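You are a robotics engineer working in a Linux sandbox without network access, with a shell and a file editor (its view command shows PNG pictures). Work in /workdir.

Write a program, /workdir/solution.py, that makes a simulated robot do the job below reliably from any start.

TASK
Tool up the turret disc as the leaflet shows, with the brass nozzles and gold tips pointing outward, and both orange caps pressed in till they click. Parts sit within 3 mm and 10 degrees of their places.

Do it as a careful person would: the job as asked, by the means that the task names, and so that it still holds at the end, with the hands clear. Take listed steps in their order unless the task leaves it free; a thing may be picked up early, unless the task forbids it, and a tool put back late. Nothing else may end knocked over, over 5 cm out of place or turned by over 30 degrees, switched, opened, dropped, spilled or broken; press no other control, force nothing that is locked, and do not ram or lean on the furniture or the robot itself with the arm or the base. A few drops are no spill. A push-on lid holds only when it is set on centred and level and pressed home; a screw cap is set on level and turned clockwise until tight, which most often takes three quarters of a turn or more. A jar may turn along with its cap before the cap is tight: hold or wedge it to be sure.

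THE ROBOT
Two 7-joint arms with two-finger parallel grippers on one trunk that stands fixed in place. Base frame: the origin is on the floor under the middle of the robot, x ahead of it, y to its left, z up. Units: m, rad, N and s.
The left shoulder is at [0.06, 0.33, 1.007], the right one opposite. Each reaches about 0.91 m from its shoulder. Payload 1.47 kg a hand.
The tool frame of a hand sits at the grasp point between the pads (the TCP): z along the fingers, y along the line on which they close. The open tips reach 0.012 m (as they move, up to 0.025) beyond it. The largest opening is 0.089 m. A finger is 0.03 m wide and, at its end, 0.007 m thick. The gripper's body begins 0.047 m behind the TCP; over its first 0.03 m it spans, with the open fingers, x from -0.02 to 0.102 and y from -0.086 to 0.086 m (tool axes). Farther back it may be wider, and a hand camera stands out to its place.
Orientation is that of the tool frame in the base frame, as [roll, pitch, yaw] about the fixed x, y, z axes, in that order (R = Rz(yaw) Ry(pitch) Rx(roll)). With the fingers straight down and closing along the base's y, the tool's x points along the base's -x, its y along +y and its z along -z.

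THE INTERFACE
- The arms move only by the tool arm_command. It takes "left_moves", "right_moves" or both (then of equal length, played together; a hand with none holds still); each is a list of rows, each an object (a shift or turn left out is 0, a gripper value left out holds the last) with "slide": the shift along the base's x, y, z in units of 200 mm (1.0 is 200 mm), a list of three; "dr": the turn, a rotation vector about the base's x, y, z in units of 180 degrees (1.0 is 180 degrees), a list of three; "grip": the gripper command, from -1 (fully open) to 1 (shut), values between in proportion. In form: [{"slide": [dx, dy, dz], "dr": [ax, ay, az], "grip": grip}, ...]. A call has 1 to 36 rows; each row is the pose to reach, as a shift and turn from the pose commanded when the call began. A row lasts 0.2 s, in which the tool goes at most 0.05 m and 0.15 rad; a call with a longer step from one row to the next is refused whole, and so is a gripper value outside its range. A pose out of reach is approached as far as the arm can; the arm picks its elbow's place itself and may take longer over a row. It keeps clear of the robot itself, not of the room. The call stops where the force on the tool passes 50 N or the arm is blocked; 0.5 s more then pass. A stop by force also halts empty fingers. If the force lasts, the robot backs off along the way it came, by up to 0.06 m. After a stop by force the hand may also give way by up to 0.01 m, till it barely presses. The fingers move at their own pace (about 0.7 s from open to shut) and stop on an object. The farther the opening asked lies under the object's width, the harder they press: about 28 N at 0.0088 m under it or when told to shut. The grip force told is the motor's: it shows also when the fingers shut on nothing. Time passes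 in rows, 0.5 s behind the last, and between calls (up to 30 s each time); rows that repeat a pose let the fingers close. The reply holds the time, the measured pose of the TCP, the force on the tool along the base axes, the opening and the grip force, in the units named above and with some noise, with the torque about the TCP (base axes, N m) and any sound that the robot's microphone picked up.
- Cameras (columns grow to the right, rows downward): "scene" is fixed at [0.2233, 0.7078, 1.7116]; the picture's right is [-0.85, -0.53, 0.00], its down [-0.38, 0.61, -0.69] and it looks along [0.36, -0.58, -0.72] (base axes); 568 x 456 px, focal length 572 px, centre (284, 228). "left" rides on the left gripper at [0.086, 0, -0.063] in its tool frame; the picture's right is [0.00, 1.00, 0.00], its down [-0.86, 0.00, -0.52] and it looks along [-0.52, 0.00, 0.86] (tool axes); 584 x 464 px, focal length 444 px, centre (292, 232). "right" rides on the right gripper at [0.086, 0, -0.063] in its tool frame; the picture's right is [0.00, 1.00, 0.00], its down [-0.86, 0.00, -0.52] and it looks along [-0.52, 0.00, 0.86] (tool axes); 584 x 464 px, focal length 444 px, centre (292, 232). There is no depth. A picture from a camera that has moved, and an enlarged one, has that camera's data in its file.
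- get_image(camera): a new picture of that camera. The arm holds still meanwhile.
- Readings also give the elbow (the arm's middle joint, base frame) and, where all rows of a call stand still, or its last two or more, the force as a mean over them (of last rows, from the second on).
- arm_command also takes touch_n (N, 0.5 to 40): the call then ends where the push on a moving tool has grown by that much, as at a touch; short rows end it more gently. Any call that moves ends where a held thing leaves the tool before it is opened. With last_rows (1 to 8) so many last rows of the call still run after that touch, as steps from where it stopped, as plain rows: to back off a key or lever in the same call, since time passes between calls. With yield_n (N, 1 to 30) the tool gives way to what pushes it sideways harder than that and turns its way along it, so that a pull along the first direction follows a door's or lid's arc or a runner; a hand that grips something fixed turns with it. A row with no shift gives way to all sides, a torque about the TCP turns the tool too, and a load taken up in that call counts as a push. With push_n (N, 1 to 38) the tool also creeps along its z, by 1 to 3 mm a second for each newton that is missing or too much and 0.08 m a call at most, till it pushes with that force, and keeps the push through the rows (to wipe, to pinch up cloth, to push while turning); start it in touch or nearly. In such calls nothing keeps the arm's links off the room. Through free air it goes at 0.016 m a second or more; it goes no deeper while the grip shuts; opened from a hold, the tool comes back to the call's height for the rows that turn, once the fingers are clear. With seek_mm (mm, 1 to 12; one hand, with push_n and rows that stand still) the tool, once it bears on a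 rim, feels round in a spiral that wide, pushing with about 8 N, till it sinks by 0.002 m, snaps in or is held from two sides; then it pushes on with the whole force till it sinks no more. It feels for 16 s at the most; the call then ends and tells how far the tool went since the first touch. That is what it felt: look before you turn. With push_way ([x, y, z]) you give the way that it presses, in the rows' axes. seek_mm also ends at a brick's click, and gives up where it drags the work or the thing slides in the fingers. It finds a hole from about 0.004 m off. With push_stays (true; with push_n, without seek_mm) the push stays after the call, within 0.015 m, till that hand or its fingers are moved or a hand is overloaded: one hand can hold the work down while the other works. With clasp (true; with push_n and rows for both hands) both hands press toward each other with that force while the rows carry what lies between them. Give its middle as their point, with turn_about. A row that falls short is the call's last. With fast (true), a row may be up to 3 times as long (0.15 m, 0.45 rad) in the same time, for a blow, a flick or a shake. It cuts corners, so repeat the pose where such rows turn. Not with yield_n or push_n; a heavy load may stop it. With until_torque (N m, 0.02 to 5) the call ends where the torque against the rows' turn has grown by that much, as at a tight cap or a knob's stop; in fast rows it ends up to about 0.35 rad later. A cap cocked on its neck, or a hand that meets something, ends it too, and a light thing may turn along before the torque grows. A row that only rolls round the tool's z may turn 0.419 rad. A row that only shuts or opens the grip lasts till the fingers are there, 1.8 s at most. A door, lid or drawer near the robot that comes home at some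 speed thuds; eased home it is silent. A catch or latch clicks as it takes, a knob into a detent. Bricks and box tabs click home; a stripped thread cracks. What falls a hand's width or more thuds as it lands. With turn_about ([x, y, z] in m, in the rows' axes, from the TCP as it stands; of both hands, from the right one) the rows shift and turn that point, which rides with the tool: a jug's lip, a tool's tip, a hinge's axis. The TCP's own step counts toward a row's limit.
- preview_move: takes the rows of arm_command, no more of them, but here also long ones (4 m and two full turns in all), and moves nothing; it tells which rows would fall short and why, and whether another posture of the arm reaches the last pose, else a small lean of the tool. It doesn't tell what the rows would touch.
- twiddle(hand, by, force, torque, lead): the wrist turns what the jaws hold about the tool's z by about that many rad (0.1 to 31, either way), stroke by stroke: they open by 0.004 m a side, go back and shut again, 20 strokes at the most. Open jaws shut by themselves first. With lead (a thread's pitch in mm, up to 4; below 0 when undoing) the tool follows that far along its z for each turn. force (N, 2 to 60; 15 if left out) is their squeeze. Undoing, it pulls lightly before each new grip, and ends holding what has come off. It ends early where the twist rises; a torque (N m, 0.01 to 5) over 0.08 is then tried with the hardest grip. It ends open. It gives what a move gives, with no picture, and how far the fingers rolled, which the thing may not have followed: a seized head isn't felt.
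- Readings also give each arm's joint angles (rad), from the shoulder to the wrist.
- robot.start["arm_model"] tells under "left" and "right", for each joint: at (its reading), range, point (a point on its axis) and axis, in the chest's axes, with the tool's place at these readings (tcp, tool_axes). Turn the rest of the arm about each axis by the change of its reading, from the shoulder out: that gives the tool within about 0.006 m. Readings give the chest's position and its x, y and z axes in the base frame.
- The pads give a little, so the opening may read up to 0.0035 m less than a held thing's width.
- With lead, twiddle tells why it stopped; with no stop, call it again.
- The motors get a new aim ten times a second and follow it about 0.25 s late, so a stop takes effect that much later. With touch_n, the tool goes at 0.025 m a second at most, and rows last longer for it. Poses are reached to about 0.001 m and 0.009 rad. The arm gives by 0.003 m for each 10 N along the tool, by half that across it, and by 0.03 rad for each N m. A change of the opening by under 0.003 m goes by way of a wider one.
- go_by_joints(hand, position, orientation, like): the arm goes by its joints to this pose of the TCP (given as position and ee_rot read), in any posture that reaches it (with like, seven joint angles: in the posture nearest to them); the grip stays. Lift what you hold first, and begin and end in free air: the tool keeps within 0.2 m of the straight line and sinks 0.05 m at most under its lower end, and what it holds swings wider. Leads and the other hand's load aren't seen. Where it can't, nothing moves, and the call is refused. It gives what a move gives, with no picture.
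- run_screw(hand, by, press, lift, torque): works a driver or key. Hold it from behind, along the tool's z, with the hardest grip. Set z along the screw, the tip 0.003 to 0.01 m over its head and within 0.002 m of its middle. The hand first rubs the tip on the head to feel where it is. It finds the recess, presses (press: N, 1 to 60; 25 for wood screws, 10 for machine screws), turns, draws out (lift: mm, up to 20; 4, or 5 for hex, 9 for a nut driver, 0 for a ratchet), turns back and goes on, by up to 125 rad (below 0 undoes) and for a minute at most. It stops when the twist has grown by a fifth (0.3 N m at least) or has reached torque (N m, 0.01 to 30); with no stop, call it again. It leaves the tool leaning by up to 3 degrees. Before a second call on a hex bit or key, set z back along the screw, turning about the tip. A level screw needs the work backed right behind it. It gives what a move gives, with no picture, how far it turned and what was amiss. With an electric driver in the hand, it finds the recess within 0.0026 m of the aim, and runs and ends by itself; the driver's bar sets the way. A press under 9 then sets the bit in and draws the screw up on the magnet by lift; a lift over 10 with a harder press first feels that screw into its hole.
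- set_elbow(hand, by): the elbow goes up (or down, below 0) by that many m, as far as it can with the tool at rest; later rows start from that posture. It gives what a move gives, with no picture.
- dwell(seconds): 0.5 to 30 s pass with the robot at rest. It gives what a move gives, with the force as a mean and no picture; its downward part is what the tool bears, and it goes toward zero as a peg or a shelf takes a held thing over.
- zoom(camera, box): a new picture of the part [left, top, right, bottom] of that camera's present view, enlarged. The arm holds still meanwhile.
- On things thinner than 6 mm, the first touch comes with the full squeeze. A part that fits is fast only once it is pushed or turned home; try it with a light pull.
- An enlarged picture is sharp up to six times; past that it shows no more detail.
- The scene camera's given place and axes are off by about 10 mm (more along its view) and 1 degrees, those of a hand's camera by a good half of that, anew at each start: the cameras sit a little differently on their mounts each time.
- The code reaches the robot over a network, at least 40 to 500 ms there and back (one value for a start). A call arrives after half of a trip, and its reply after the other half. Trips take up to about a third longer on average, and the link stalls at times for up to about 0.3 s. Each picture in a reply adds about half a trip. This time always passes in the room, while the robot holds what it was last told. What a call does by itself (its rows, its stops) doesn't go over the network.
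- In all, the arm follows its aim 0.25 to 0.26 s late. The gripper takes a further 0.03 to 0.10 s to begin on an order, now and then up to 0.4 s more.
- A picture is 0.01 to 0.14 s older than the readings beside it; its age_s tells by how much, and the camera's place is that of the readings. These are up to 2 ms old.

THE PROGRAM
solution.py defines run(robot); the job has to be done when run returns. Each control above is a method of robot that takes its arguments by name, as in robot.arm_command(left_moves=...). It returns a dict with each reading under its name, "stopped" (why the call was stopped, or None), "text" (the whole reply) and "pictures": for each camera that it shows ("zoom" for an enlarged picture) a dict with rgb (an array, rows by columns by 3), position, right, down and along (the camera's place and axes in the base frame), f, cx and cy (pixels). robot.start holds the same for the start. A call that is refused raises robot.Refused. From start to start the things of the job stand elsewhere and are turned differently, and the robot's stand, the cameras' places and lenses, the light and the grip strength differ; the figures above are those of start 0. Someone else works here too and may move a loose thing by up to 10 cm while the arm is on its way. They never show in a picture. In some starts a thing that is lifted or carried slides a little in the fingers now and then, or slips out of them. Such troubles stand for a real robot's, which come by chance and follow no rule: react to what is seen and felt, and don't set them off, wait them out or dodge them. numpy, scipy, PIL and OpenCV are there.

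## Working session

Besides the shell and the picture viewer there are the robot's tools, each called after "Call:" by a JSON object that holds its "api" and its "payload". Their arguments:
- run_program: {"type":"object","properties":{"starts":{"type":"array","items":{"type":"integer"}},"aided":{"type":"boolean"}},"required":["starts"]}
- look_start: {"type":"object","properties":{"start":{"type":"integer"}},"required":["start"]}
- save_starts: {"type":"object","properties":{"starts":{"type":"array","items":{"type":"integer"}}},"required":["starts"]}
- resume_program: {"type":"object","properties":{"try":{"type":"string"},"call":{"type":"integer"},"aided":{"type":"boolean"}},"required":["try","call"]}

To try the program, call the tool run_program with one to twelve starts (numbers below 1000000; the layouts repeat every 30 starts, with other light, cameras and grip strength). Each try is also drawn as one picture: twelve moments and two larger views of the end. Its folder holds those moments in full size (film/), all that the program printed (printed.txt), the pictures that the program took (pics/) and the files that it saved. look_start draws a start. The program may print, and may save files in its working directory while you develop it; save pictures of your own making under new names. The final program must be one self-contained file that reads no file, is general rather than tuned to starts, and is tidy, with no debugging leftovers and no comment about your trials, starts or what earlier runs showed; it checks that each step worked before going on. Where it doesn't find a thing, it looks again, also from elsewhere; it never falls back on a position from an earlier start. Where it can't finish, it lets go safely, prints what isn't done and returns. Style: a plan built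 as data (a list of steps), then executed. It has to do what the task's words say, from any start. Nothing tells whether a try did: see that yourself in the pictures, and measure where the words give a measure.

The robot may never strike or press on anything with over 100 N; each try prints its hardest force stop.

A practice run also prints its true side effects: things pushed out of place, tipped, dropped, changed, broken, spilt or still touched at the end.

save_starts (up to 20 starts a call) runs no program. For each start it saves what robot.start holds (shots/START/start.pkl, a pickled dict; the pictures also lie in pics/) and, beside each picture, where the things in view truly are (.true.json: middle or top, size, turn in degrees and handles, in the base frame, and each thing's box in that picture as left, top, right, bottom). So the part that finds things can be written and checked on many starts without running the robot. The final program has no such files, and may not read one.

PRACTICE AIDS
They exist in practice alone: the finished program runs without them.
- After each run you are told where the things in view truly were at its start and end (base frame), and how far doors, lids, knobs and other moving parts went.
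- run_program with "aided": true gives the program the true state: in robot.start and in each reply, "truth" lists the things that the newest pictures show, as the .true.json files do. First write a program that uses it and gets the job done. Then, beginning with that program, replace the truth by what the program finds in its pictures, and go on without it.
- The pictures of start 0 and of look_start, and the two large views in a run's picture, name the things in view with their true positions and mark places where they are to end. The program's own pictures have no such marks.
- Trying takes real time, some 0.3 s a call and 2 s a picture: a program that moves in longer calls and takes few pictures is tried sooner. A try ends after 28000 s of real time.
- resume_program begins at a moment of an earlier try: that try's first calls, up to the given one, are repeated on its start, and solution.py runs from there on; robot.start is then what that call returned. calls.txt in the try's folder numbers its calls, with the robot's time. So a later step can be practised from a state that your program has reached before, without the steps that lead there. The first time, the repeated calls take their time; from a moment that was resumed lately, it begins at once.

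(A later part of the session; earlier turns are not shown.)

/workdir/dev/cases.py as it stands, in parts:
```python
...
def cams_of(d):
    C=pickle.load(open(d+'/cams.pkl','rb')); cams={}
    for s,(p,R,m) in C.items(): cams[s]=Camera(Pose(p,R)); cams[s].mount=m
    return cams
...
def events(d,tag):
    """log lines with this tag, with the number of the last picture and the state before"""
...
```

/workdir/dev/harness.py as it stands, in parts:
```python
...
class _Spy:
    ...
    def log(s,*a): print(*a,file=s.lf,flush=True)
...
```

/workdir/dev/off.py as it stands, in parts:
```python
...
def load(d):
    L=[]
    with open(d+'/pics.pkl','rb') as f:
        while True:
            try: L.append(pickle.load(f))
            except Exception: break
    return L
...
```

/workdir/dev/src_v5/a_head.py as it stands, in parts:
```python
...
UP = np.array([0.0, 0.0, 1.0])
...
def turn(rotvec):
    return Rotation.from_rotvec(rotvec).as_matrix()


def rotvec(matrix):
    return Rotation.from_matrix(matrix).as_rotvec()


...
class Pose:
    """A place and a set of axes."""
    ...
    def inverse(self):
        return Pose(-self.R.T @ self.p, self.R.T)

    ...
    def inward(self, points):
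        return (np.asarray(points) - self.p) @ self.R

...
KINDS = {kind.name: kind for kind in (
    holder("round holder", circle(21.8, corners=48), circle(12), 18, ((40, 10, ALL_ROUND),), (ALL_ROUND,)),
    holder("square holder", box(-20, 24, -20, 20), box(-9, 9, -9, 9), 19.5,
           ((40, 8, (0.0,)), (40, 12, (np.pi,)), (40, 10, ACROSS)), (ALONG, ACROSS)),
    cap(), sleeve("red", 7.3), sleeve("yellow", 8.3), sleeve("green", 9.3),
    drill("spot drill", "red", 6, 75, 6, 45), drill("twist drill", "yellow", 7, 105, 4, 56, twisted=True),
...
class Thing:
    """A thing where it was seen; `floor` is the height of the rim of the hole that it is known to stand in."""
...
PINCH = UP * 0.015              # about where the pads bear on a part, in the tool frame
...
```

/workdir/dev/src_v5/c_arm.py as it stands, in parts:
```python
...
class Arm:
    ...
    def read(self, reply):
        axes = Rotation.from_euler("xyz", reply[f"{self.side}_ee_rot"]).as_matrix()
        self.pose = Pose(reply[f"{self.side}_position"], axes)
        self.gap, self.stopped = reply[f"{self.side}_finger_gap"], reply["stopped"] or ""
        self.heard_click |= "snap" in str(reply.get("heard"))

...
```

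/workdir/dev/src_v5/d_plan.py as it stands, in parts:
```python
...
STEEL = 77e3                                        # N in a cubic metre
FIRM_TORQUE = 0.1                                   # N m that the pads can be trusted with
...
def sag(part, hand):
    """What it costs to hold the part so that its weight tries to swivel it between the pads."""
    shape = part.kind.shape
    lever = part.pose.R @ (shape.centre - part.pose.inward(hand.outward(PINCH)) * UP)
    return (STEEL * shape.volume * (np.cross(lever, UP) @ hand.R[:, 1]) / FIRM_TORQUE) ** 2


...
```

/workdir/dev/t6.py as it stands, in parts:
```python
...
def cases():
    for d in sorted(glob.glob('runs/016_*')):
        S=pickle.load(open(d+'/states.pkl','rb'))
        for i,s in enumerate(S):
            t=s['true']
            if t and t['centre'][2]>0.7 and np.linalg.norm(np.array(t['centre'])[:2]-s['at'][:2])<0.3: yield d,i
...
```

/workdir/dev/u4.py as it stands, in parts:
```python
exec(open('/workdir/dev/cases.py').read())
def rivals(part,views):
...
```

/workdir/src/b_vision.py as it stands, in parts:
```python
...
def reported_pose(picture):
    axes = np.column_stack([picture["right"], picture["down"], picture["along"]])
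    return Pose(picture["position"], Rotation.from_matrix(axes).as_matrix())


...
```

Call:
{"api": "run_program", "payload": {"starts": [76,77,78,79,90,91], "aided": true}}

```text
start 76: the program ran to its end; ended at 4430 s after 1324 calls; force stops 0; side effects: none; picture: runs/028_start76/film.png
truly, at the start (base frame, m): round holder middle [0.598, 0.4, 0.781], turned 180.0 degrees; square holder middle [0.598, 0.318, 0.781], turned -90.0 degrees; round holder middle [0.598, 0.24, 0.781], turned 90.0 degrees; square holder middle [0.681, 0.4, 0.781], turned 180.0 degrees; round holder middle [0.683, 0.32, 0.781], turned 0.0 degrees; square holder middle [0.681, 0.24, 0.781], turned 180.0 degrees; spot drill middle [0.755, -0.245, 0.785], turned -90.0 degrees; yellow sleeve middle [0.585, -0.395, 0.768], turned -90.0 degrees; twist drill middle [0.755, -0.32, 0.8], turned -90.0 degrees; reamer middle [0.755, -0.395, 0.793], turned -90.0 degrees; roughing tool middle [0.663, -0.395, 0.79], turned 180.0 degrees; finishing tool middle [0.663, -0.245, 0.79], turned 180.0 degrees; chamfering tool middle [0.663, -0.32, 0.79], turned 180.0 degrees; blanking cap middle [0.8, 0.355, 0.762], turned 180.0 degrees; blanking cap middle [0.799, 0.285, 0.762], turned -177.0 degrees
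truly, at the end (base frame, m): round holder middle [0.57, 0.0, 0.797], turned -175.0 degrees; square holder middle [0.705, -0.494, 0.773], turned 89.0 degrees; round holder middle [0.724, 0.063, 0.797], turned 44.0 degrees; square holder middle [0.595, 0.065, 0.797], turned 135.0 degrees; round holder middle [0.724, -0.064, 0.797], turned -43.0 degrees; square holder middle [0.595, -0.065, 0.797], turned -133.0 degrees; red sleeve middle [0.57, 0.0, 0.826], turned 5.0 degrees; spot drill middle [0.57, -0.001, 0.841], turned -47.0 degrees; yellow sleeve middle [0.724, 0.064, 0.826], turned -36.0 degrees; twist drill middle [0.724, 0.064, 0.856], turned -56.0 degrees; green sleeve middle [0.724, -0.064, 0.826], turned -110.0 degrees; reamer middle [0.724, -0.064, 0.849], turned -84.0 degrees; roughing tool middle [0.592, 0.068, 0.846], turned 135.0 degrees; finishing tool middle [0.663, -0.245, 0.79], turned 180.0 degrees; chamfering tool middle [0.592, -0.068, 0.846], turned -133.0 degrees; blanking cap middle [0.66, -0.09, 0.798], turned -90.0 degrees
round holder at station 1: the left arm did not get there (stopped: the held thing left the tool (forced))
round holder at station 4: the left arm did not get there (stopped: the held thing left the tool (forced))
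square holder at station 5: the left arm did not get there (stopped: the held thing left the tool (forced))
square holder at station 5: it is no longer where it was seen
square holder at station 5: it is no longer where it was seen
square holder at station 5: it is no longer where it was seen
square holder at station 5: it is no longer where it was seen
square holder at station 5: it is no longer where it was seen
square holder at station 5: it is no longer where it was seen
square holder at station 5: it is no longer where it was seen
square holder at station 5: it is no longer where it was seen
square holder at station 5: it is no longer where it was seen
square holder at station 5: it is no longer where it was seen
square holder at station 5: it is no longer where it was seen
square holder at station 5: it is no longer where it was seen
square holder at station 5: it is no longer where it was seen
square holder at station 5: it is no longer where it was seen
square holder at station 5: it is no longer where it was seen
GIVEUP square holder at station 5 square holder at station 5 did not succeed
square holder at station 8: the left arm did not get there (stopped: the held thing left the tool (forced))
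cap at station 7: the left arm did not get there (stopped: the held thing left the tool (forced))
red sleeve at station 1: the right arm did not get there (stopped: the held thing left the tool (forced))
green sleeve at station 6: the right arm did not get there (stopped: the held thing left the tool (forced))
spot drill at station 1: the right arm did not get there (stopped: the held thing left the tool (forced))
reamer at station 6: the right arm did not get there (stopped: the held thing left the tool (forced))
mounted 15 checked 15

start 77: the program ran to its end; ended at 3109 s after 974 calls; force stops 0; side effects: tu sleeve on the floor; picture: runs/028_start77/film.png
truly, at the start (base frame, m): round holder middle [0.598, 0.4, 0.781], turned 180.0 degrees; square holder middle [0.598, 0.318, 0.781], turned -90.0 degrees; round holder middle [0.598, 0.24, 0.781], turned 90.0 degrees; square holder middle [0.681, 0.4, 0.781], turned 180.0 degrees; round holder middle [0.683, 0.32, 0.781], turned 0.0 degrees; square holder middle [0.681, 0.24, 0.781], turned 180.0 degrees; red sleeve middle [0.585, -0.32, 0.768], turned -90.0 degrees; spot drill middle [0.755, -0.245, 0.785], turned -90.0 degrees; yellow sleeve middle [0.585, -0.395, 0.768], turned -90.0 degrees; twist drill middle [0.755, -0.32, 0.8], turned -90.0 degrees; green sleeve middle [0.585, -0.245, 0.768], turned -90.0 degrees; reamer middle [0.755, -0.395, 0.793], turned -90.0 degrees; roughing tool middle [0.663, -0.395, 0.79], turned 180.0 degrees; finishing tool middle [0.663, -0.245, 0.79], turned 180.0 degrees; chamfering tool middle [0.663, -0.32, 0.79], turned 180.0 degrees; blanking cap middle [0.8, 0.355, 0.762], turned 180.0 degrees
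truly, at the end (base frame, m): round holder middle [0.57, 0.0, 0.797], turned 180.0 degrees; square holder middle [0.752, 0.0, 0.797], turned 0.0 degrees; round holder middle [0.724, 0.063, 0.797], turned 44.0 degrees; square holder middle [0.595, 0.065, 0.797], turned 136.0 degrees; round holder middle [0.724, -0.064, 0.797], turned -45.0 degrees; square holder middle [0.595, -0.065, 0.797], turned -135.0 degrees; spot drill middle [0.755, -0.245, 0.785], turned -90.0 degrees; yellow sleeve middle [0.724, 0.063, 0.826], turned -102.0 degrees; twist drill middle [0.724, 0.062, 0.856], turned -55.0 degrees; green sleeve middle [0.724, -0.064, 0.826], turned 140.0 degrees; reamer middle [0.724, -0.064, 0.849], turned -65.0 degrees; roughing tool middle [0.592, 0.068, 0.846], turned 136.0 degrees; finishing tool middle [0.757, 0.0, 0.846], turned -1.0 degrees; chamfering tool middle [0.592, -0.068, 0.846], turned -135.0 degrees; blanking cap middle [0.66, 0.09, 0.798], turned 155.0 degrees; blanking cap middle [0.66, -0.09, 0.798], turned 40.0 degrees
round holder at station 1: the left arm did not get there (stopped: the held thing left the tool (forced))
square holder at station 2: the left arm did not get there (stopped: the held thing left the tool (forced))
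square holder at station 5: the left arm did not get there (stopped: the held thing left the tool (forced))
square holder at station 8: the left arm did not get there (stopped: the held thing left the tool (forced))
cap at station 3: the left arm did not get there (stopped: the held thing left the tool (forced))
cap at station 7: the left arm did not get there (stopped: the held thing left the tool (forced))
red sleeve at station 1: the right arm did not get there (stopped: the held thing left the tool (forced))
GIVEUP red sleeve at station 1 the red sleeve was not found
yellow sleeve at station 4: the right arm did not get there (stopped: the held thing left the tool (forced))
green sleeve at station 6: the right arm did not get there (stopped: the held thing left the tool (forced))
roughing tool at station 2: the right arm did not get there (stopped: the held thing left the tool (forced))
finishing tool at station 5: the right arm did not get there (stopped: the held thing left the tool (forced))
chamfering tool at station 8: the right arm did not get there (stopped: the held thing left the tool (forced))
mounted 15 checked 15

start 78: the program ran to its end; ended at 4300 s after 1309 calls; force stops 0; side effects: none; picture: runs/028_start78/film.png
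truly, at the start (base frame, m): round holder middle [0.598, 0.4, 0.781], turned 180.0 degrees; square holder middle [0.598, 0.318, 0.781], turned -90.0 degrees; round holder middle [0.598, 0.24, 0.781], turned 90.0 degrees; square holder middle [0.681, 0.4, 0.781], turned 180.0 degrees; round holder middle [0.683, 0.32, 0.781], turned 0.0 degrees; square holder middle [0.681, 0.24, 0.781], turned 180.0 degrees; red sleeve middle [0.585, -0.32, 0.768], turned -90.0 degrees; spot drill middle [0.755, -0.245, 0.785], turned -90.0 degrees; yellow sleeve middle [0.585, -0.395, 0.768], turned -90.0 degrees; twist drill middle [0.755, -0.32, 0.8], turned -90.0 degrees; green sleeve middle [0.585, -0.245, 0.768], turned -90.0 degrees; reamer middle [0.755, -0.395, 0.793], turned -90.0 degrees; roughing tool middle [0.663, -0.395, 0.79], turned 180.0 degrees; finishing tool middle [0.663, -0.245, 0.79], turned 180.0 degrees; chamfering tool middle [0.663, -0.32, 0.79], turned 180.0 degrees; blanking cap middle [0.8, 0.355, 0.762], turned 180.0 degrees
truly, at the end (base frame, m): round holder middle [0.57, -0.001, 0.797], turned 180.0 degrees; square holder middle [0.752, -0.001, 0.797], turned -1.0 degrees; round holder middle [0.724, 0.063, 0.797], turned 45.0 degrees; square holder middle [0.595, 0.065, 0.797], turned 139.0 degrees; round holder middle [0.724, -0.064, 0.797], turned -46.0 degrees; square holder middle [0.595, -0.066, 0.797], turned -136.0 degrees; red sleeve middle [0.57, -0.001, 0.826], turned 160.0 degrees; spot drill middle [0.57, -0.001, 0.841], turned -51.0 degrees; green sleeve middle [0.724, -0.065, 0.826], turned -115.0 degrees; reamer middle [0.724, -0.065, 0.849], turned -55.0 degrees; roughing tool middle [0.592, 0.067, 0.846], turned 139.0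 degrees; finishing tool middle [0.756, -0.001, 0.846], turned 0.0 degrees; chamfering tool middle [0.592, -0.069, 0.846], turned -136.0 degrees; blanking cap middle [0.66, -0.09, 0.798], turned 130.0 degrees
square holder at station 5: the left arm did not get there (stopped: the held thing left the tool (forced))
square holder at station 5: it is no longer where it was seen
square holder at station 5: it is no longer where it was seen
square holder at station 5: it is no longer where it was seen
square holder at station 5: the right arm did not get there (stopped in row 6 (right hand): the held thing left the tool; the commanded pose is now the measured one)
square holder at station 5: it is no longer where it was seen
square holder at station 5: it is no longer where it was seen
square holder at station 5: it is no longer where it was seen
square holder at station 5: it is no longer where it was seen
square holder at station 5: it is no longer where it was seen
square holder at station 5: it is no longer where it was seen
square holder at station 5: it is no longer where it was seen
square holder at station 5: it is no longer where it was seen
square holder at station 8: the left arm did not get there (stopped: the held thing left the tool (forced))
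cap at station 3: the left arm did not get there (stopped: the held thing left the tool (forced))
red sleeve at station 1: the right arm did not get there (stopped: the held thing left the tool (forced))
yellow sleeve at station 4: the right arm did not get there (stopped: the held thing left the tool (forced))
yellow sleeve at station 4: the right arm did not get there (stopped in row 13 (right hand): the held thing left the tool; the commanded pose is now the measured one)
yellow sleeve at station 4: the right arm did not get there (stopped in row 16 (right hand): the held thing left the tool; the commanded pose is now the measured one)
roughing tool at station 2: the right arm did not get there (stopped: the held thing left the tool (forced))
chamfering tool at station 8: the right arm did not get there (stopped: the held thing left the tool (forced))
mounted 17 checked 17

start 79: the program ran to its end; ended at 1986 s after 639 calls; force stops 0; side effects: tu sleeve on the floor; picture: runs/028_start79/film.png
truly, at the start (base frame, m): round holder middle [0.598, 0.4, 0.781], turned 180.0 degrees; square holder middle [0.598, 0.318, 0.781], turned -90.0 degrees; round holder middle [0.598, 0.24, 0.781], turned 90.0 degrees; square holder middle [0.681, 0.4, 0.781], turned 180.0 degrees; round holder middle [0.683, 0.32, 0.781], turned 0.0 degrees; square holder middle [0.681, 0.24, 0.781], turned 180.0 degrees; spot drill middle [0.755, -0.245, 0.785], turned -90.0 degrees; yellow sleeve middle [0.585, -0.395, 0.768], turned -90.0 degrees; twist drill middle [0.755, -0.32, 0.8], turned -90.0 degrees; reamer middle [0.755, -0.395, 0.793], turned -90.0 degrees; roughing tool middle [0.663, -0.395, 0.79], turned 180.0 degrees; chamfering tool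 middle [0.663, -0.32, 0.79], turned 180.0 degrees; blanking cap middle [0.8, 0.355, 0.762], turned 180.0 degrees; blanking cap middle [0.8, 0.285, 0.762], turned 180.0 degrees
truly, at the end (base frame, m): round holder middle [0.57, -0.001, 0.797], turned 176.0 degrees; square holder middle [0.752, -0.001, 0.797], turned 2.0 degrees; round holder middle [0.723, 0.064, 0.797], turned 46.0 degrees; square holder middle [0.595, 0.065, 0.797], turned 134.0 degrees; round holder middle [0.724, -0.064, 0.797], turned -46.0 degrees; square holder middle [0.595, -0.066, 0.797], turned -135.0 degrees; red sleeve middle [0.57, -0.001, 0.826], turned -71.0 degrees; spot drill middle [0.57, -0.001, 0.841], turned -42.0 degrees; yellow sleeve middle [0.724, 0.064, 0.826], turned -45.0 degrees; twist drill middle [0.724, 0.064, 0.856], turned -65.0 degrees; reamer middle [0.755, -0.395, 0.793], turned -90.0 degrees; roughing tool middle [0.592, 0.068, 0.846], turned 135.0 degrees; finishing tool middle [0.757, 0.0, 0.846], turned 1.0 degrees; chamfering tool middle [0.592, -0.069, 0.846], turned -135.0 degrees; blanking cap middle [0.66, 0.09, 0.798], turned -179.0 degrees; blanking cap middle [0.66, -0.09, 0.798], turned 131.0 degrees
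round holder at station 1: the left arm did not get there (stopped: the held thing left the tool (forced))
square holder at station 5: the left arm did not get there (stopped: the held thing left the tool (forced))
square holder at station 8: the left arm did not get there (stopped: the held thing left the tool (forced))
cap at station 3: the left arm did not get there (stopped: the held thing left the tool (forced))
cap at station 7: the left arm did not get there (stopped: the held thing left the tool (forced))
red sleeve at station 1: the right arm did not get there (stopped: the held thing left the tool (forced))
green sleeve at station 6: the right arm did not get there (stopped: the held thing left the tool (forced))
GIVEUP green sleeve at station 6 the green sleeve was not found
twist drill at station 4: the right arm did not get there (stopped: the held thing left the tool (forced))
twist drill at station 4: it did not go in
mounted 15 checked 15

start 90: the program ran to its end; ended at 2076 s after 645 calls; force stops 0; side effects: none; picture: runs/028_start90/film.png
truly, at the start (base frame, m): round holder middle [0.597, 0.4, 0.781], turned -180.0 degrees; square holder middle [0.597, 0.318, 0.781], turned -90.0 degrees; round holder middle [0.598, 0.24, 0.781], turned 90.0 degrees; square holder middle [0.68, 0.4, 0.781], turned -180.0 degrees; round holder middle [0.682, 0.32, 0.781], turned 0.0 degrees; square holder middle [0.68, 0.24, 0.781], turned -180.0 degrees; red sleeve middle [0.585, -0.32, 0.768], turned -90.0 degrees; spot drill middle [0.755, -0.245, 0.785], turned -90.0 degrees; yellow sleeve middle [0.585, -0.395, 0.768], turned -90.0 degrees; twist drill middle [0.755, -0.32, 0.8], turned -90.0 degrees; green sleeve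 middle [0.585, -0.245, 0.768], turned -90.0 degrees; reamer middle [0.755, -0.395, 0.793], turned -90.0 degrees; roughing tool middle [0.663, -0.395, 0.79], turned -180.0 degrees; finishing tool middle [0.663, -0.245, 0.79], turned -180.0 degrees; chamfering tool middle [0.663, -0.32, 0.79], turned -180.0 degrees; blanking cap middle [0.8, 0.355, 0.762], turned 180.0 degrees
truly, at the end (base frame, m): round holder middle [0.57, 0.0, 0.797], turned -176.0 degrees; square holder middle [0.752, 0.0, 0.797], turned 0.0 degrees; round holder middle [0.724, 0.063, 0.797], turned 46.0 degrees; square holder middle [0.595, 0.065, 0.797], turned 137.0 degrees; round holder middle [0.724, -0.064, 0.797], turned -45.0 degrees; square holder middle [0.595, -0.065, 0.797], turned -134.0 degrees; red sleeve middle [0.57, 0.0, 0.826], turned -70.0 degrees; spot drill middle [0.57, 0.001, 0.841], turned -74.0 degrees; yellow sleeve middle [0.724, 0.063, 0.826], turned -42.0 degrees; twist drill middle [0.724, 0.063, 0.856], turned -55.0 degrees; green sleeve middle [0.724, -0.064, 0.826], turned -115.0 degrees; reamer middle [0.723, -0.064, 0.849], turned -55.0 degrees; roughing tool middle [0.592, 0.068, 0.846], turned 137.0 degrees; finishing tool middle [0.757, 0.0, 0.846], turned 0.0 degrees; chamfering tool middle [0.592, -0.069, 0.846], turned -134.0 degrees; blanking cap middle [0.66, -0.09, 0.798], turned 120.0 degrees
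round holder at station 1: the left arm did not get there (stopped: the held thing left the tool (forced))
square holder at station 2: the left arm did not get there (stopped: the held thing left the tool (forced))
round holder at station 4: the left arm did not get there (stopped in row 6 (left hand): the held thing left the tool; the commanded pose is now the measured one)
round holder at station 6: the left arm did not get there (stopped: the held thing left the tool (forced))
round holder at station 6: the left arm did not get there (stopped in row 6 (left hand): the held thing left the tool; the commanded pose is now the measured one)
square holder at station 8: the left arm did not get there (stopped in row 6 (left hand): the held thing left the tool; the commanded pose is now the measured one)
square holder at station 8: the left arm did not get there (stopped: the held thing left the tool (forced))
yellow sleeve at station 4: the right arm did not get there (stopped: the held thing left the tool (forced))
spot drill at station 1: the right arm did not get there (stopped: the held thing left the tool (forced))
mounted 17 checked 17

start 91: the program ran to its end; ended at 1977 s after 649 calls; force stops 0; side effects: none; picture: runs/028_start91/film.png
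truly, at the start (base frame, m): round holder middle [0.598, 0.4, 0.781], turned 180.0 degrees; square holder middle [0.598, 0.318, 0.781], turned -90.0 degrees; round holder middle [0.598, 0.24, 0.781], turned 90.0 degrees; square holder middle [0.681, 0.4, 0.781], turned 180.0 degrees; round holder middle [0.683, 0.32, 0.781], turned 0.0 degrees; square holder middle [0.681, 0.24, 0.781], turned 180.0 degrees; red sleeve middle [0.585, -0.32, 0.768], turned -90.0 degrees; spot drill middle [0.755, -0.245, 0.785], turned -90.0 degrees; yellow sleeve middle [0.585, -0.395, 0.768], turned -90.0 degrees; twist drill middle [0.755, -0.32, 0.8], turned -90.0 degrees; green sleeve middle [0.585, -0.245, 0.768], turned -90.0 degrees; reamer middle [0.755, -0.395, 0.793], turned -90.0 degrees; roughing tool middle [0.663, -0.395, 0.79], turned 180.0 degrees; finishing tool middle [0.663, -0.245, 0.79], turned 180.0 degrees; chamfering tool middle [0.663, -0.32, 0.79], turned 180.0 degrees; blanking cap middle [0.8, 0.355, 0.762], turned 180.0 degrees
truly, at the end (base frame, m): round holder middle [0.57, 0.0, 0.797], turned 179.0 degrees; square holder middle [0.752, 0.0, 0.797], turned 0.0 degrees; round holder middle [0.724, -0.064, 0.797], turned -44.0 degrees; square holder middle [0.595, 0.065, 0.797], turned 138.0 degrees; round holder middle [0.723, 0.064, 0.797], turned 46.0 degrees; square holder middle [0.595, -0.066, 0.797], turned -135.0 degrees; red sleeve middle [0.57, 0.0, 0.826], turned -70.0 degrees; spot drill middle [0.57, 0.0, 0.841], turned -50.0 degrees; yellow sleeve middle [0.723, 0.063, 0.826], turned -46.0 degrees; twist drill middle [0.723, 0.063, 0.856], turned -55.0 degrees; green sleeve middle [0.724, -0.064, 0.826], turned -103.0 degrees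; reamer middle [0.724, -0.064, 0.849], turned -55.0 degrees; roughing tool middle [0.592, 0.068, 0.846], turned 139.0 degrees; finishing tool middle [0.757, 0.0, 0.846], turned 0.0 degrees; chamfering tool middle [0.591, -0.069, 0.846], turned -136.0 degrees; blanking cap middle [0.66, 0.09, 0.798], turned 130.0 degrees
round holder at station 1: the left arm did not get there (stopped: the held thing left the tool (forced))
round holder at station 4: the left arm did not get there (stopped: the held thing left the tool (forced))
square holder at station 5: the left arm did not get there (stopped: the held thing left the tool (forced))
square holder at station 5: it is no longer where it was seen
square holder at station 5: it is no longer where it was seen
round holder at station 6: the left arm did not get there (stopped: the held thing left the tool (forced))
green sleeve at station 6: the right arm did not get there (stopped: the held thing left the tool (forced))
roughing tool at station 2: the right arm did not get there (stopped: the held thing left the tool (forced))
chamfering tool at station 8: the right arm did not get there (stopped: the held thing left the tool (forced))
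mounted 17 checked 17
```

```bash
cd /workdir; for s in 76 78 91; do echo == $s; grep -v -E "^  #|^loose|^slab" runs/028_start$s/log.txt | awk '/STEP square holder at station 5/{f=1} /STEP round holder at station 6/{f=0} f' | cut -c1-170 | head -24; done; ls -la runs/028_start76
```

```text
== 76
STEP square holder at station 5 434
errand ===== square holder at station 5 left [0.5969 0.3195 0.7477] tilt 0 head -91 lean 20 glean 20 spare 22 gcost 0.2 w 40.0
hover d [1.7 0.4 0.1] rot [0. 0. 0.] s 0.85 TRUE [-0.5  0.1  0.2] -90.0 0 (-91 0)
FORCED square holder at station 5
EXC Retry the left arm did not get there (stopped: the held thing left the tool (forced))
stray [621.7 271.1 779.7] square holder p [0.6086 0.3377 0.8007] yaw -94.7 tilt 89.1 s 0.62 TRUE [-1.7  0.2 -1.3] 103.0 90 (-95 89)
stray close square holder p [0.6075 0.3375 0.8006] yaw -104.4 tilt 89.1 s 0.61 TRUE [-0.8  0.4 -1.1] 103.0 90 (-104 89)
errand ===== square holder at station 5 left [0.6075 0.3375 0.8006] tilt 89 head -55 lean 16 glean -105 spare 22 gcost 1.5 w 40.0
hover d [ 0.5  0.1 -0.2] rot [0. 0. 0.] s 0.61 TRUE [-1.3  0.2 -0.9] 103.0 90 (-104 89)
held d [-0.   1.4  0.5] rot [ 1.6 -0.3  0.2] s 0.61 TRUE [-1.  -1.2 -0.1] 92.0 56 (91 57)
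errand ===== square holder at station 5 right [ 0.6439 -0.0213  1.091 ] tilt 148 head 54 lean 62 glean -120 spare 22 gcost 0.2 w 19.0
hover d [ 1.  -1.6 -1.6] rot [0. 0. 0.] s 0.50 TRUE [-0.7 -0.   0.2] 98.0 147 (99 148)
held d [ 0.  -1.6  0.7] rot [-2.  -0.1 -0.3] s 0.69 TRUE [ 0.6  0.3 -0.3] 121.0 170 (120 168)
errand ===== square holder at station 5 left [0.62   0.0104 1.0505] tilt 66 head 63 lean 52 glean 15 spare 22 gcost 0.0 w 40.0
hover d [-0.3  0.   0.2] rot [0. 0. 0.] s 0.00 TRUE [ -2.4  -5.  -20.4] -52.0 140 (36 66)
EXC Retry it is no longer where it was seen
held d [-0.  -8.5 -1.7] rot [36.6 -0.9  8.3] s 0.64 TRUE [ 0.3 -0.6 -0.4] 132.0 154 (130 156)
errand ===== square holder at station 5 left [0.6226 0.01   1.0605] tilt 93 head 82 lean 68 glean 25 spare 22 gcost 0.6 w 40.0
hover d [0.1 0.  0.2] rot [0. 0. 0.] s 0.00 TRUE [-10.4  -6.5 -10.2] -81.0 131 (-113 93)
EXC Retry it is no longer where it was seen
held d [-13.8  -0.    0. ] rot [ -0.  -35.1 -40.9] s 0.66 TRUE [ 0.2 -0.2 -0.6] 10.0 125 (9 125)
errand ===== square holder at station 5 left [0.6339 0.0062 1.0446] tilt 78 head -170 lean 81 glean 20 spare 22 gcost 0.2 w 40.0
hover d [-1.1 -0.8  0.5] rot [0. 0. 0.] s 0.00 TRUE [ 17.1  -0.  -18.1] 149.0 127 (-159 78)
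EXC Retry it is no longer where it was seen
== 78
STEP square holder at station 5 84
errand ===== square holder at station 5 left [0.5976 0.3184 0.7477] tilt 0 head -90 lean 20 glean 20 spare 22 gcost 0.2 w 40.0
hover d [0.1 0.4 0.1] rot [0. 0. 0.] s 0.89 TRUE [0.3 1.2 0.2] -90.0 0 (-90 0)
FORCED square holder at station 5
EXC Retry the left arm did not get there (stopped: the held thing left the tool (forced))
stray [620.2 321.1 779.7] square holder p [0.5995 0.316  0.7718] yaw -96.7 tilt 27.2 s 0.72 TRUE [-0.3  1.5  1. ] -97.0 27 (-97 27)
stray close square holder p [0.5992 0.316  0.7721] yaw -97.2 tilt 27.0 s 0.77 TRUE [-0.2  1.4  0.7] -97.0 27 (-97 27)
errand ===== square holder at station 5 left [0.5992 0.316  0.7721] tilt 27 head -7 lean 23 glean -15 spare 22 gcost 1.5 w 44.0
hover d [ 0.   0.3 -0.1] rot [0. 0. 0.] s 0.70 TRUE [-0.2  1.1  0.8] -97.0 27 (-97 27)
held d [0.6 0.6 0.5] rot [-0.6  1.1  2.3] s 0.44 TRUE [-0.3  1.1 -0.5] -90.0 51 (-86 52)
errand ===== square holder at station 5 right [ 0.6271 -0.058   1.0568] tilt 96 head 3 lean 85 glean -165 spare 22 gcost 0.0 w 19.0
hover d [ 0.  -0.2 -1.5] rot [0. 0. 0.] s 0.63 TRUE [-0.2  0.4  0.8] -172.0 95 (-173 96)
held d [-0.3 -0.6  0.5] rot [ 0.7 -1.5  2.2] s 0.64 TRUE [ 0.4  0.8 -0.9] 153.0 129 (153 129)
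errand ===== square holder at station 5 left [0.6267 0.0081 1.0595] tilt 124 head -67 lean 60 glean -75 spare 22 gcost 1.5 w 44.0
hover d [ 1.2 -0.4 -0.4] rot [0. 0. 0.] s 0.61 TRUE [-0.6  1.8  0.3] -173.0 124 (-173 124)
held d [-0.  -1.6  0.6] rot [-1.1  0.1 -0.4] s 0.52 TRUE [-0.7  1.4 -0.5] -1.0 24 (-0 24)
errand ===== square holder at station 5 right [ 0.6451 -0.0429  1.0813] tilt 125 head 19 lean 59 glean -150 spare 22 gcost 0.0 w 19.0
hover d [-0.  -1.3 -1.5] rot [0. 0. 0.] s 0.60 TRUE [0.3 1.9 0.5] -164.0 128 (-164 125)
held d [-0.4  0.  -0.5] rot [-1.2  1.  -0.2] s 0.64 TRUE [ 0.1  0.1 -0.2] -154.0 148 (-154 147)
errand ===== square holder at station 5 left [0.6158 0.0078 1.053 ] tilt 74 head -25 lean 81 glean 20 spare 22 gcost 0.2 w 40.0
hover d [-0.9  0.9 -1. ] rot [0. 0. 0.] s 0.00 TRUE [-11.9  -0.9 -17.1] 26.0 124 (-25 74)
EXC Retry it is no longer where it was seen
held d [-9.7 -6.3 -7.3] rot [ 42.9 -21.9 -38.3] s 0.62 TRUE [ 0.5  1.3 -0.2] 163.0 107 (163 107)
errand ===== square holder at station 5 left [0.6253 0.0049 1.0515] tilt 91 head 101 lean 66 glean 25 spare 22 gcost 0.6 w 40.0
== 91
STEP square holder at station 5 495
errand ===== square holder at station 5 left [0.597  0.3185 0.748 ] tilt 0 head -90 lean 20 glean 20 spare 22 gcost 0.2 w 40.0
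hover d [0.1 0.1 0. ] rot [0. 0. 0.] s 0.89 TRUE [ 0.9  0.4 -0. ] -90.0 0 (-90 0)
FORCED square holder at station 5
EXC Retry the left arm did not get there (stopped: the held thing left the tool (forced))
stray [714.3  69.4 780. ] square holder p [0.8302 0.2265 0.8053] yaw -172.3 tilt 178.9 s 0.38 TRUE [0.4 0.2 0.7] -173.0 180 (-172 179)
stray close square holder p [0.832  0.2268 0.8043] yaw -172.3 tilt 178.4 s 0.38 TRUE [-0.2  0.2  1.7] -173.0 180 (-172 178)
errand ===== square holder at station 5 left [0.832  0.2268 0.8043] tilt 178 head -12 lean 28 glean -150 spare 22 gcost 0.0 w 19.0
hover d [-0.3 -0.5  0. ] rot [0. 0. 0.] s 0.63 TRUE [0.1 0.7 1.6] -173.0 180 (-172 178)
held d [0.4 1.4 1.6] rot [-1.4 -1.   0.7] s 0.71 TRUE [-0.1 -0.4  0.1] 145.0 145 (145 145)
errand ===== square holder at station 5 right [ 0.6149 -0.0048  1.0534] tilt 75 head 34 lean 83 glean 15 spare 22 gcost 0.0 w 40.0
hover d [ 0.9 -0.2 -1.6] rot [0. 0. 0.] s -0.00 TRUE [-8.  -0.9 -7.1] -29.0 111 (24 75)
EXC Retry it is no longer where it was seen
held d [-9.7  6.7 -7. ] rot [-33.8 -26.8  20.9] s 0.60 TRUE [ 0.1  0.2 -0.4] 175.0 116 (175 115)
errand ===== square holder at station 5 right [ 0.6252 -0.0033  1.0549] tilt 90 head -67 lean 77 glean 15 spare 22 gcost 0.0 w 40.0
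hover d [ 2.2 -0.6  3.5] rot [0. 0. 0.] s 0.00 TRUE [  3.2   2.8 -10. ] 40.0 108 (-3 90)
EXC Retry it is no longer where it was seen
held d [6.2 0.7 0.6] rot [  0.   16.4 -19.5] s 0.65 TRUE [ 0.7 -1.1 -0.1] -177.0 129 (-176 130)
errand ===== square holder at station 5 right [ 0.6201 -0.0043  1.0598] tilt 101 head -66 lean 83 glean 20 spare 22 gcost 0.2 w 40.0
hover d [ 1.6  0.5 -0.5] rot [0. 0. 0.] s 0.76 TRUE [-1.2 -0.5 -0. ] 31.0 102 (28 101)
held d [ 0.1  0.1 -0.1] rot [-0.1  0.4  0.2] s 0.66 TRUE [0.3 0.5 0.3] 17.0 53 (16 53)
down [ 0.1  0.1 -0.6]
seated d [ 0.4  0.2 -0.1] rot [ 0.   0.  -0.1] s 0.89 TRUE [0.2 0.2 0. ] 0.0 0 (-0 0)
total 280240
drwxr-xr-x   4 agent agent      4096 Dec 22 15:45 .
drwxr-xr-x 101 agent agent      4096 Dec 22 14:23 ..
-rw-r--r--   1 agent agent     32257 Jan  1  1970 calls.txt
-rw-r--r--   1 agent agent       613 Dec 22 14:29 cams.pkl
drwxr-xr-x   2 agent agent      4096 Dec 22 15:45 film
-rw-r--r--   1 agent agent   1389416 Jan  1  1970 film.png
-rw-r--r--   1 agent agent    166157 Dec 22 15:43 log.txt
drwxr-xr-x   2 agent agent     28672 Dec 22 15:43 pics
-rw-r--r--   1 agent agent 284629477 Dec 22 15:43 pics.pkl
-rw-r--r--   1 agent agent      1979 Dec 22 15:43 printed.txt
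-rw-r--r--   1 agent agent     86744 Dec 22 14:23 solution.py
-rw-r--r--   1 agent agent    583079 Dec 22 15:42 states.pkl
```

```bash
cd /workdir; export OMP_NUM_THREADS=1; cat > dev/u5.py <<'EOF'
exec(open('/workdir/dev/cases.py').read())
def torque(part,hand): return np.sqrt(sag(part,hand))*FIRM_TORQUE
def slim(d):
    out=[]
    with open(d+'/pics.pkl','rb') as f:
        while True:
            try: p=pickle.load(f); p.pop('rgb'); out.append(p)
            except Exception: return out
for d in sorted(sum((glob.glob(g) for g in sys.argv[1:]),[])):
    L=slim(d); C=cams_of(d); lines=open(d+'/log.txt').read().split('\n')
    hand=lambda i: reported_pose(L[i])@C[L[i]['side']].on_hand.inverse()
    for l,last,s,things in events(d,'hover'):
        if not s['hold']: continue
        side,p,R,gap,known=s['hold']; kind=KINDS[s['step'].split(' at')[0]]
        if kind.stage!='holder': continue
        load_=Pose(p,R); h0=hand(last-2); h1=hand(last)
        path=[Pose(R=turn(rotvec(h1.R@h0.R.T)*k)@h0.R) for k in np.linspace(0,1,12)]
        T=[torque(Thing(kind,h@load_),h) for h in path]
        lever=kind.shape.centre-load_.inward(PINCH)*UP
        print(d[-7:],kind.name[:6],'gap %.0f lever %.0f ang %.0f T0 %.3f T1 %.3f max %.3f'%(gap*1e3,lever[2]*1e3,np.degrees(np.arccos(R[2,2])),T[0],T[-1],max(T)),l[l.index(' s '):][:8],'pinch z %.0f'%(load_.inward(PINCH)[2]*1e3))
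print({k.name:round(STEEL*k.shape.volume,2) for k in KINDS.values()})
EOF
timeout 570 python dev/u5.py 'runs/028_*' runs/027_start68
```

```text
start76 square gap 40 lever -1 ang 73 T0 0.010 T1 0.007 max 0.010  s 0.50  pinch z 46
start76 square gap 20 lever 43 ang 62 T0 0.040 T1 0.213 max 0.213  s 0.00  pinch z 1
start76 square gap 20 lever 41 ang 25 T0 0.098 T1 0.172 max 0.172  s 0.00  pinch z 3
start76 square gap 20 lever 30 ang 29 T0 0.053 T1 0.107 max 0.154  s 0.00  pinch z 15
start76 square gap 20 lever 31 ang 1 T0 0.007 T1 0.121 max 0.157  s 0.00  pinch z 13
start76 square gap 20 lever 27 ang 24 T0 0.042 T1 0.129 max 0.138  s 0.00  pinch z 18
start76 square gap 20 lever 38 ang 45 T0 0.088 T1 0.171 max 0.201  s 0.00  pinch z 7
start76 square gap 19 lever 33 ang 13 T0 0.023 T1 0.133 max 0.173  s -0.00 pinch z 12
start76 square gap 19 lever 33 ang 29 T0 0.057 T1 0.130 max 0.175  s 0.00  pinch z 11
start76 square gap 19 lever 35 ang 5 T0 0.109 T1 0.161 max 0.178  s 0.00  pinch z 10
start76 square gap 19 lever 30 ang 13 T0 0.023 T1 0.129 max 0.158  s 0.00  pinch z 15
start76 square gap 18 lever 30 ang 1 T0 0.002 T1 0.005 max 0.005  s 0.48  pinch z 15
start76 square gap 40 lever 1 ang 104 T0 0.006 T1 0.010 max 0.010  s 0.50  pinch z 44
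start76 square gap 18 lever 34 ang 0 T0 0.000 T1 0.004 max 0.004  s 0.53  pinch z 10
start76 square gap 40 lever -2 ang 90 T0 0.013 T1 0.001 max 0.013  s 0.66  pinch z 46
start76 square gap 20 lever 35 ang 14 T0 0.026 T1 0.138 max 0.182  s -0.00 pinch z 10
start76 square gap 20 lever 36 ang 37 T0 0.076 T1 0.132 max 0.185  s 0.00  pinch z 9
start76 square gap 18 lever 38 ang 27 T0 0.155 T1 0.162 max 0.200  s 0.00  pinch z 7
start76 square gap 19 lever 30 ang 13 T0 0.025 T1 0.154 max 0.160  s 0.00  pinch z 15
start76 square gap 18 lever 30 ang 13 T0 0.024 T1 0.127 max 0.160  s 0.01  pinch z 14
start76 square gap 18 lever 31 ang 2 T0 0.004 T1 0.004 max 0.004  s 0.52  pinch z 14
start76 square gap 40 lever -1 ang 104 T0 0.010 T1 0.003 max 0.010  s 0.64  pinch z 45
start77 square gap 44 lever 0 ang 103 T0 0.001 T1 0.001 max 0.001  s 0.78  pinch z 44
start77 square gap 18 lever 29 ang 89 T0 0.102 T1 0.111 max 0.111  s 0.61  pinch z 16
start78 square gap 44 lever 2 ang 164 T0 0.001 T1 0.006 max 0.006  s 0.63  pinch z 43
start78 square gap 20 lever 33 ang 16 T0 0.035 T1 0.024 max 0.035  s 0.61  pinch z 11
start78 square gap 44 lever -4 ang 106 T0 0.009 T1 0.015 max 0.015  s 0.60  pinch z 49
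start78 square gap 20 lever 36 ang 31 T0 0.017 T1 0.143 max 0.179  s 0.00  pinch z 9
start78 square gap 20 lever 36 ang 30 T0 0.147 T1 0.151 max 0.189  s 0.00  pinch z 9
start78 square gap 20 lever 36 ang 14 T0 0.135 T1 0.156 max 0.176  s 0.00  pinch z 8
start78 square gap 20 lever 32 ang 14 T0 0.031 T1 0.127 max 0.145  s 0.00  pinch z 13
start78 square gap 20 lever 32 ang 29 T0 0.058 T1 0.120 max 0.166  s 0.52  pinch z 13
start78 square gap 20 lever 30 ang 26 T0 0.119 T1 0.123 max 0.156  s 0.00  pinch z 15
start78 square gap 20 lever 32 ang 13 T0 0.030 T1 0.129 max 0.148  s 0.00  pinch z 13
start78 square gap 20 lever 32 ang 33 T0 0.064 T1 0.149 max 0.158  s -0.00 pinch z 13
start78 square gap 20 lever 31 ang 22 T0 0.121 T1 0.156 max 0.165  s 0.00  pinch z 13
start78 square gap 20 lever 31 ang 14 T0 0.029 T1 0.147 max 0.150  s 0.00  pinch z 14
start78 square gap 20 lever 32 ang 32 T0 0.062 T1 0.149 max 0.149  s 0.00  pinch z 13
start78 square gap 20 lever 32 ang 18 T0 0.047 T1 0.129 max 0.167  s 0.65  pinch z 13
start79 square gap 44 lever -1 ang 73 T0 0.003 T1 0.003 max 0.003  s 0.68  pinch z 45
start79 square gap 40 lever 7 ang 75 T0 0.030 T1 0.033 max 0.034  s 0.66  pinch z 38
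start90 round  gap 44 lever -6 ang 87 T0 0.019 T1 0.020 max 0.020  s 0.55  pinch z 50
start90 square gap 18 lever 28 ang 83 T0 0.111 T1 0.090 max 0.111  s 0.61  pinch z 16
start91 round  gap 44 lever 8 ang 74 T0 0.029 T1 0.028 max 0.029  s 0.84  pinch z 36
start91 square gap 20 lever 33 ang 28 T0 0.023 T1 0.126 max 0.168  s -0.00 pinch z 12
start91 square gap 19 lever 34 ang 19 T0 0.126 T1 0.126 max 0.175  s 0.00  pinch z 11
start91 square gap 19 lever 34 ang 6 T0 0.019 T1 0.137 max 0.166  s 0.76  pinch z 10
start91 round  gap 19 lever 29 ang 15 T0 0.023 T1 0.038 max 0.038  s 0.73  pinch z 15
{'round holder': np.float64(4.62), 'square holder': np.float64(5.32), 'cap': np.float64(0.76), 'red sleeve': np.float64(1.28), 'yellow sleeve': np.float64(1.28), 'green sleeve': np.float64(1.28), 'spot drill': np.float64(0.57), 'twist drill': np.float64(1.14), 'reamer': np.float64(1.31), 'roughing tool': np.float64(1.9), 'finishing tool': np.float64(1.86), 'chamfering tool': np.float64(1.9)}
```

```bash
cd /workdir; cat dev/mkres.py; cat dev/e17.py; ls dev/r1.py; cat dev/r1.py | head -40
```

```text
import sys,pickle,numpy as np
d,step=sys.argv[1:3]
cams=pickle.load(open(d+'/cams.pkl','rb'))
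S=[]
with open(d+'/states.pkl','rb') as f:
    while True:
        try: S.append(pickle.load(f))
        except Exception: break
s=[x for x in S if x['step']==step][int(sys.argv[3]) if len(sys.argv)>3 else 0]
print('inf=float("inf"); CAMS=%r; STATE=%r'%({k:v[2].tolist() for k,v in cams.items()},[(n,p.tolist(),R.tolist(),float(f)) for n,p,R,f in s['things']]))
def resumed(robot,folder_cams,state):
    global SPY
    robot=SPY=_Spy(robot)
    st=dict(robot._r.dwell(seconds=0.5)); st['pictures']={s:robot._r.get_image(camera=s)['pictures'][s] for s in ('left','right')}
    robot.start=st; robot.last=st
    job=Job(robot)
    for a in job.arms: a.camera.mount=np.array(folder_cams[a.side]); note('arm',a.side,a.pose.p,np.degrees(a.stance.heading),a.stance.swing,st[a.side+'_joint angles'])
    names={k.name:k for k in [*KINDS.values(),TABLE,BASE_PLATE,DISC,*RACKS]}
    for n,p,R,fl in state:
        t=Thing(names[n],Pose(p,np.array(R)),fl)
        if n=='disc': job.disc=t
        elif not t.kind.stage: job.fixtures[t.kind]=t
        elif np.linalg.norm((t.pose.p-job.disc.pose.p)[:2])<0.1: job.mounted[len(job.mounted)]=t
        else: job.loose.append(t)
    return robot,job
def run(robot):
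    robot,job=resumed(robot,CAMS,STATE)
    job.last_seen=job.arms[1].pose.p
    c=job.places_to_search()[0]; note('centre',c)
    views=job.look_round(c,WIDE_VIEWS)
    job.note_racked(views,c)
    for t in job.loose: note('loose',t)
dev/r1.py
exec(open('/workdir/dev/cases.py').read())
def truth_err(t,views):
    m=t.pose.outward(t.kind.shape.middle-[0,0,0.0035*(t.kind.stage=='holder')])
    T=sorted([x for v in views for x in (v.truth or []) if t.kind.name in x['name']],key=lambda x:np.linalg.norm(np.array(x['centre'])-m))
    return 'err %.1f tilt %.0f/%.0f yaw %.0f/%.0f'%(np.linalg.norm(np.array(T[0]['centre'])-m)*1e3,np.degrees(t.pose.tilt),T[0]['tilt'],np.degrees(t.pose.yaw),T[0]['yaw']) if T else 'none'
def racked(d):
    L=load(d); cams=cams_of(d); out=[d[-14:]]
    for l,last,s,known in events(d,'slab '):
        if ('block' in l or 'holder' in l) and last<30:
            V=[mkview(p,cams[p['side']]) for p in L[last-3:last+1]]; t0=time.time()
            F=find_racked(V,np.array([0.69,-0.32 if 'block' in l else 0.32,0.78]),0.74,known[:1])
            out+=[len(F),'min %.2f'%min(t.score for t in F),'%.0fs'%(time.time()-t0)]
    return out
def held(a):
    d,n=a; L=load(d); cams=cams_of(d); l,last,s,known=list(events(d,'held'))[n]
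    V=[mkview(p,cams[p['side']]) for p in L[last-3:last+1]]; kind=KINDS[s['step'].split(' at ')[0]]; t0=time.time()
    h=s['hold']; hand=V[-1].hand; t=find_held(Thing(kind,hand@Pose(h[1],h[2])),hand,L[last]['gap'],V)
    return d[-6:],n,kind.name,'old',re.search(r's (-?[\d.]+)',l)[1],'new %.2f'%t.score,truth_err(t,V),'%.0fs'%(time.time()-t0)
def stray(a):
    d,n=a; L=load(d); cams=cams_of(d); l,last,s,known=list(events(d,'stray'))[n]
    V=[mkview(p,cams[p['side']]) for p in L[last-3:last+1]]; kind=KINDS[s['step'].split(' at ')[0]]; t0=time.time()
    centre=np.array(re.search(r'\[(.*?)\]',l)[1].split(),float)*MM
    F=[t for t in find_racked(V,centre,0.74,[k for k in known if k.kind is DISC or (k.kind.stage and np.linalg.norm(k.pose.p[:2]-[0.66,0])<0.1)]) if all(np.linalg.norm(t.middle-k.middle)>0.01 for k in known)]
    out=[d[-6:],n,kind.name,'new racked:',[(desc(t),truth_err(t,V)) for t in F]]
    if kind.stage=='drill':
        t=find_stray(kind,V,centre,0.74,known); out+=['%.2f'%t.score,truth_err(t,V)]
        V=[mkview(p,cams[p['side']]) for p in L[last+1:last+5]]
        t=find_stray(kind,V,t.middle,0.74,known,t); out+=['close %.2f'%t.score,truth_err(t,V),'flip %.2f'%judged(kind,t.pose@Pose([0,0,0.1],turn([np.pi,0,0])),V,known).score]
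    return out
if __name__=='__main__':
    D=sorted(glob.glob('/workdir/runs/020_*'))
    with mp.Pool(2) as P:
        if 'r' in sys.argv[1]:
            for r in P.imap(racked,D): print(*r,flush=True)
        if 's' in sys.argv[1]:
            A=[]
            for d in D:
                E=[e[0] for e in events(d,'stray')]
                A+=[(d,n) for n in range(len(E)-1) if E[n+1].startswith('stray close') and float(re.search(r' s ([\d.]+)',E[n+1])[1])>0.36]
            for r in P.imap(stray,A): print(*r,flush=True)
```

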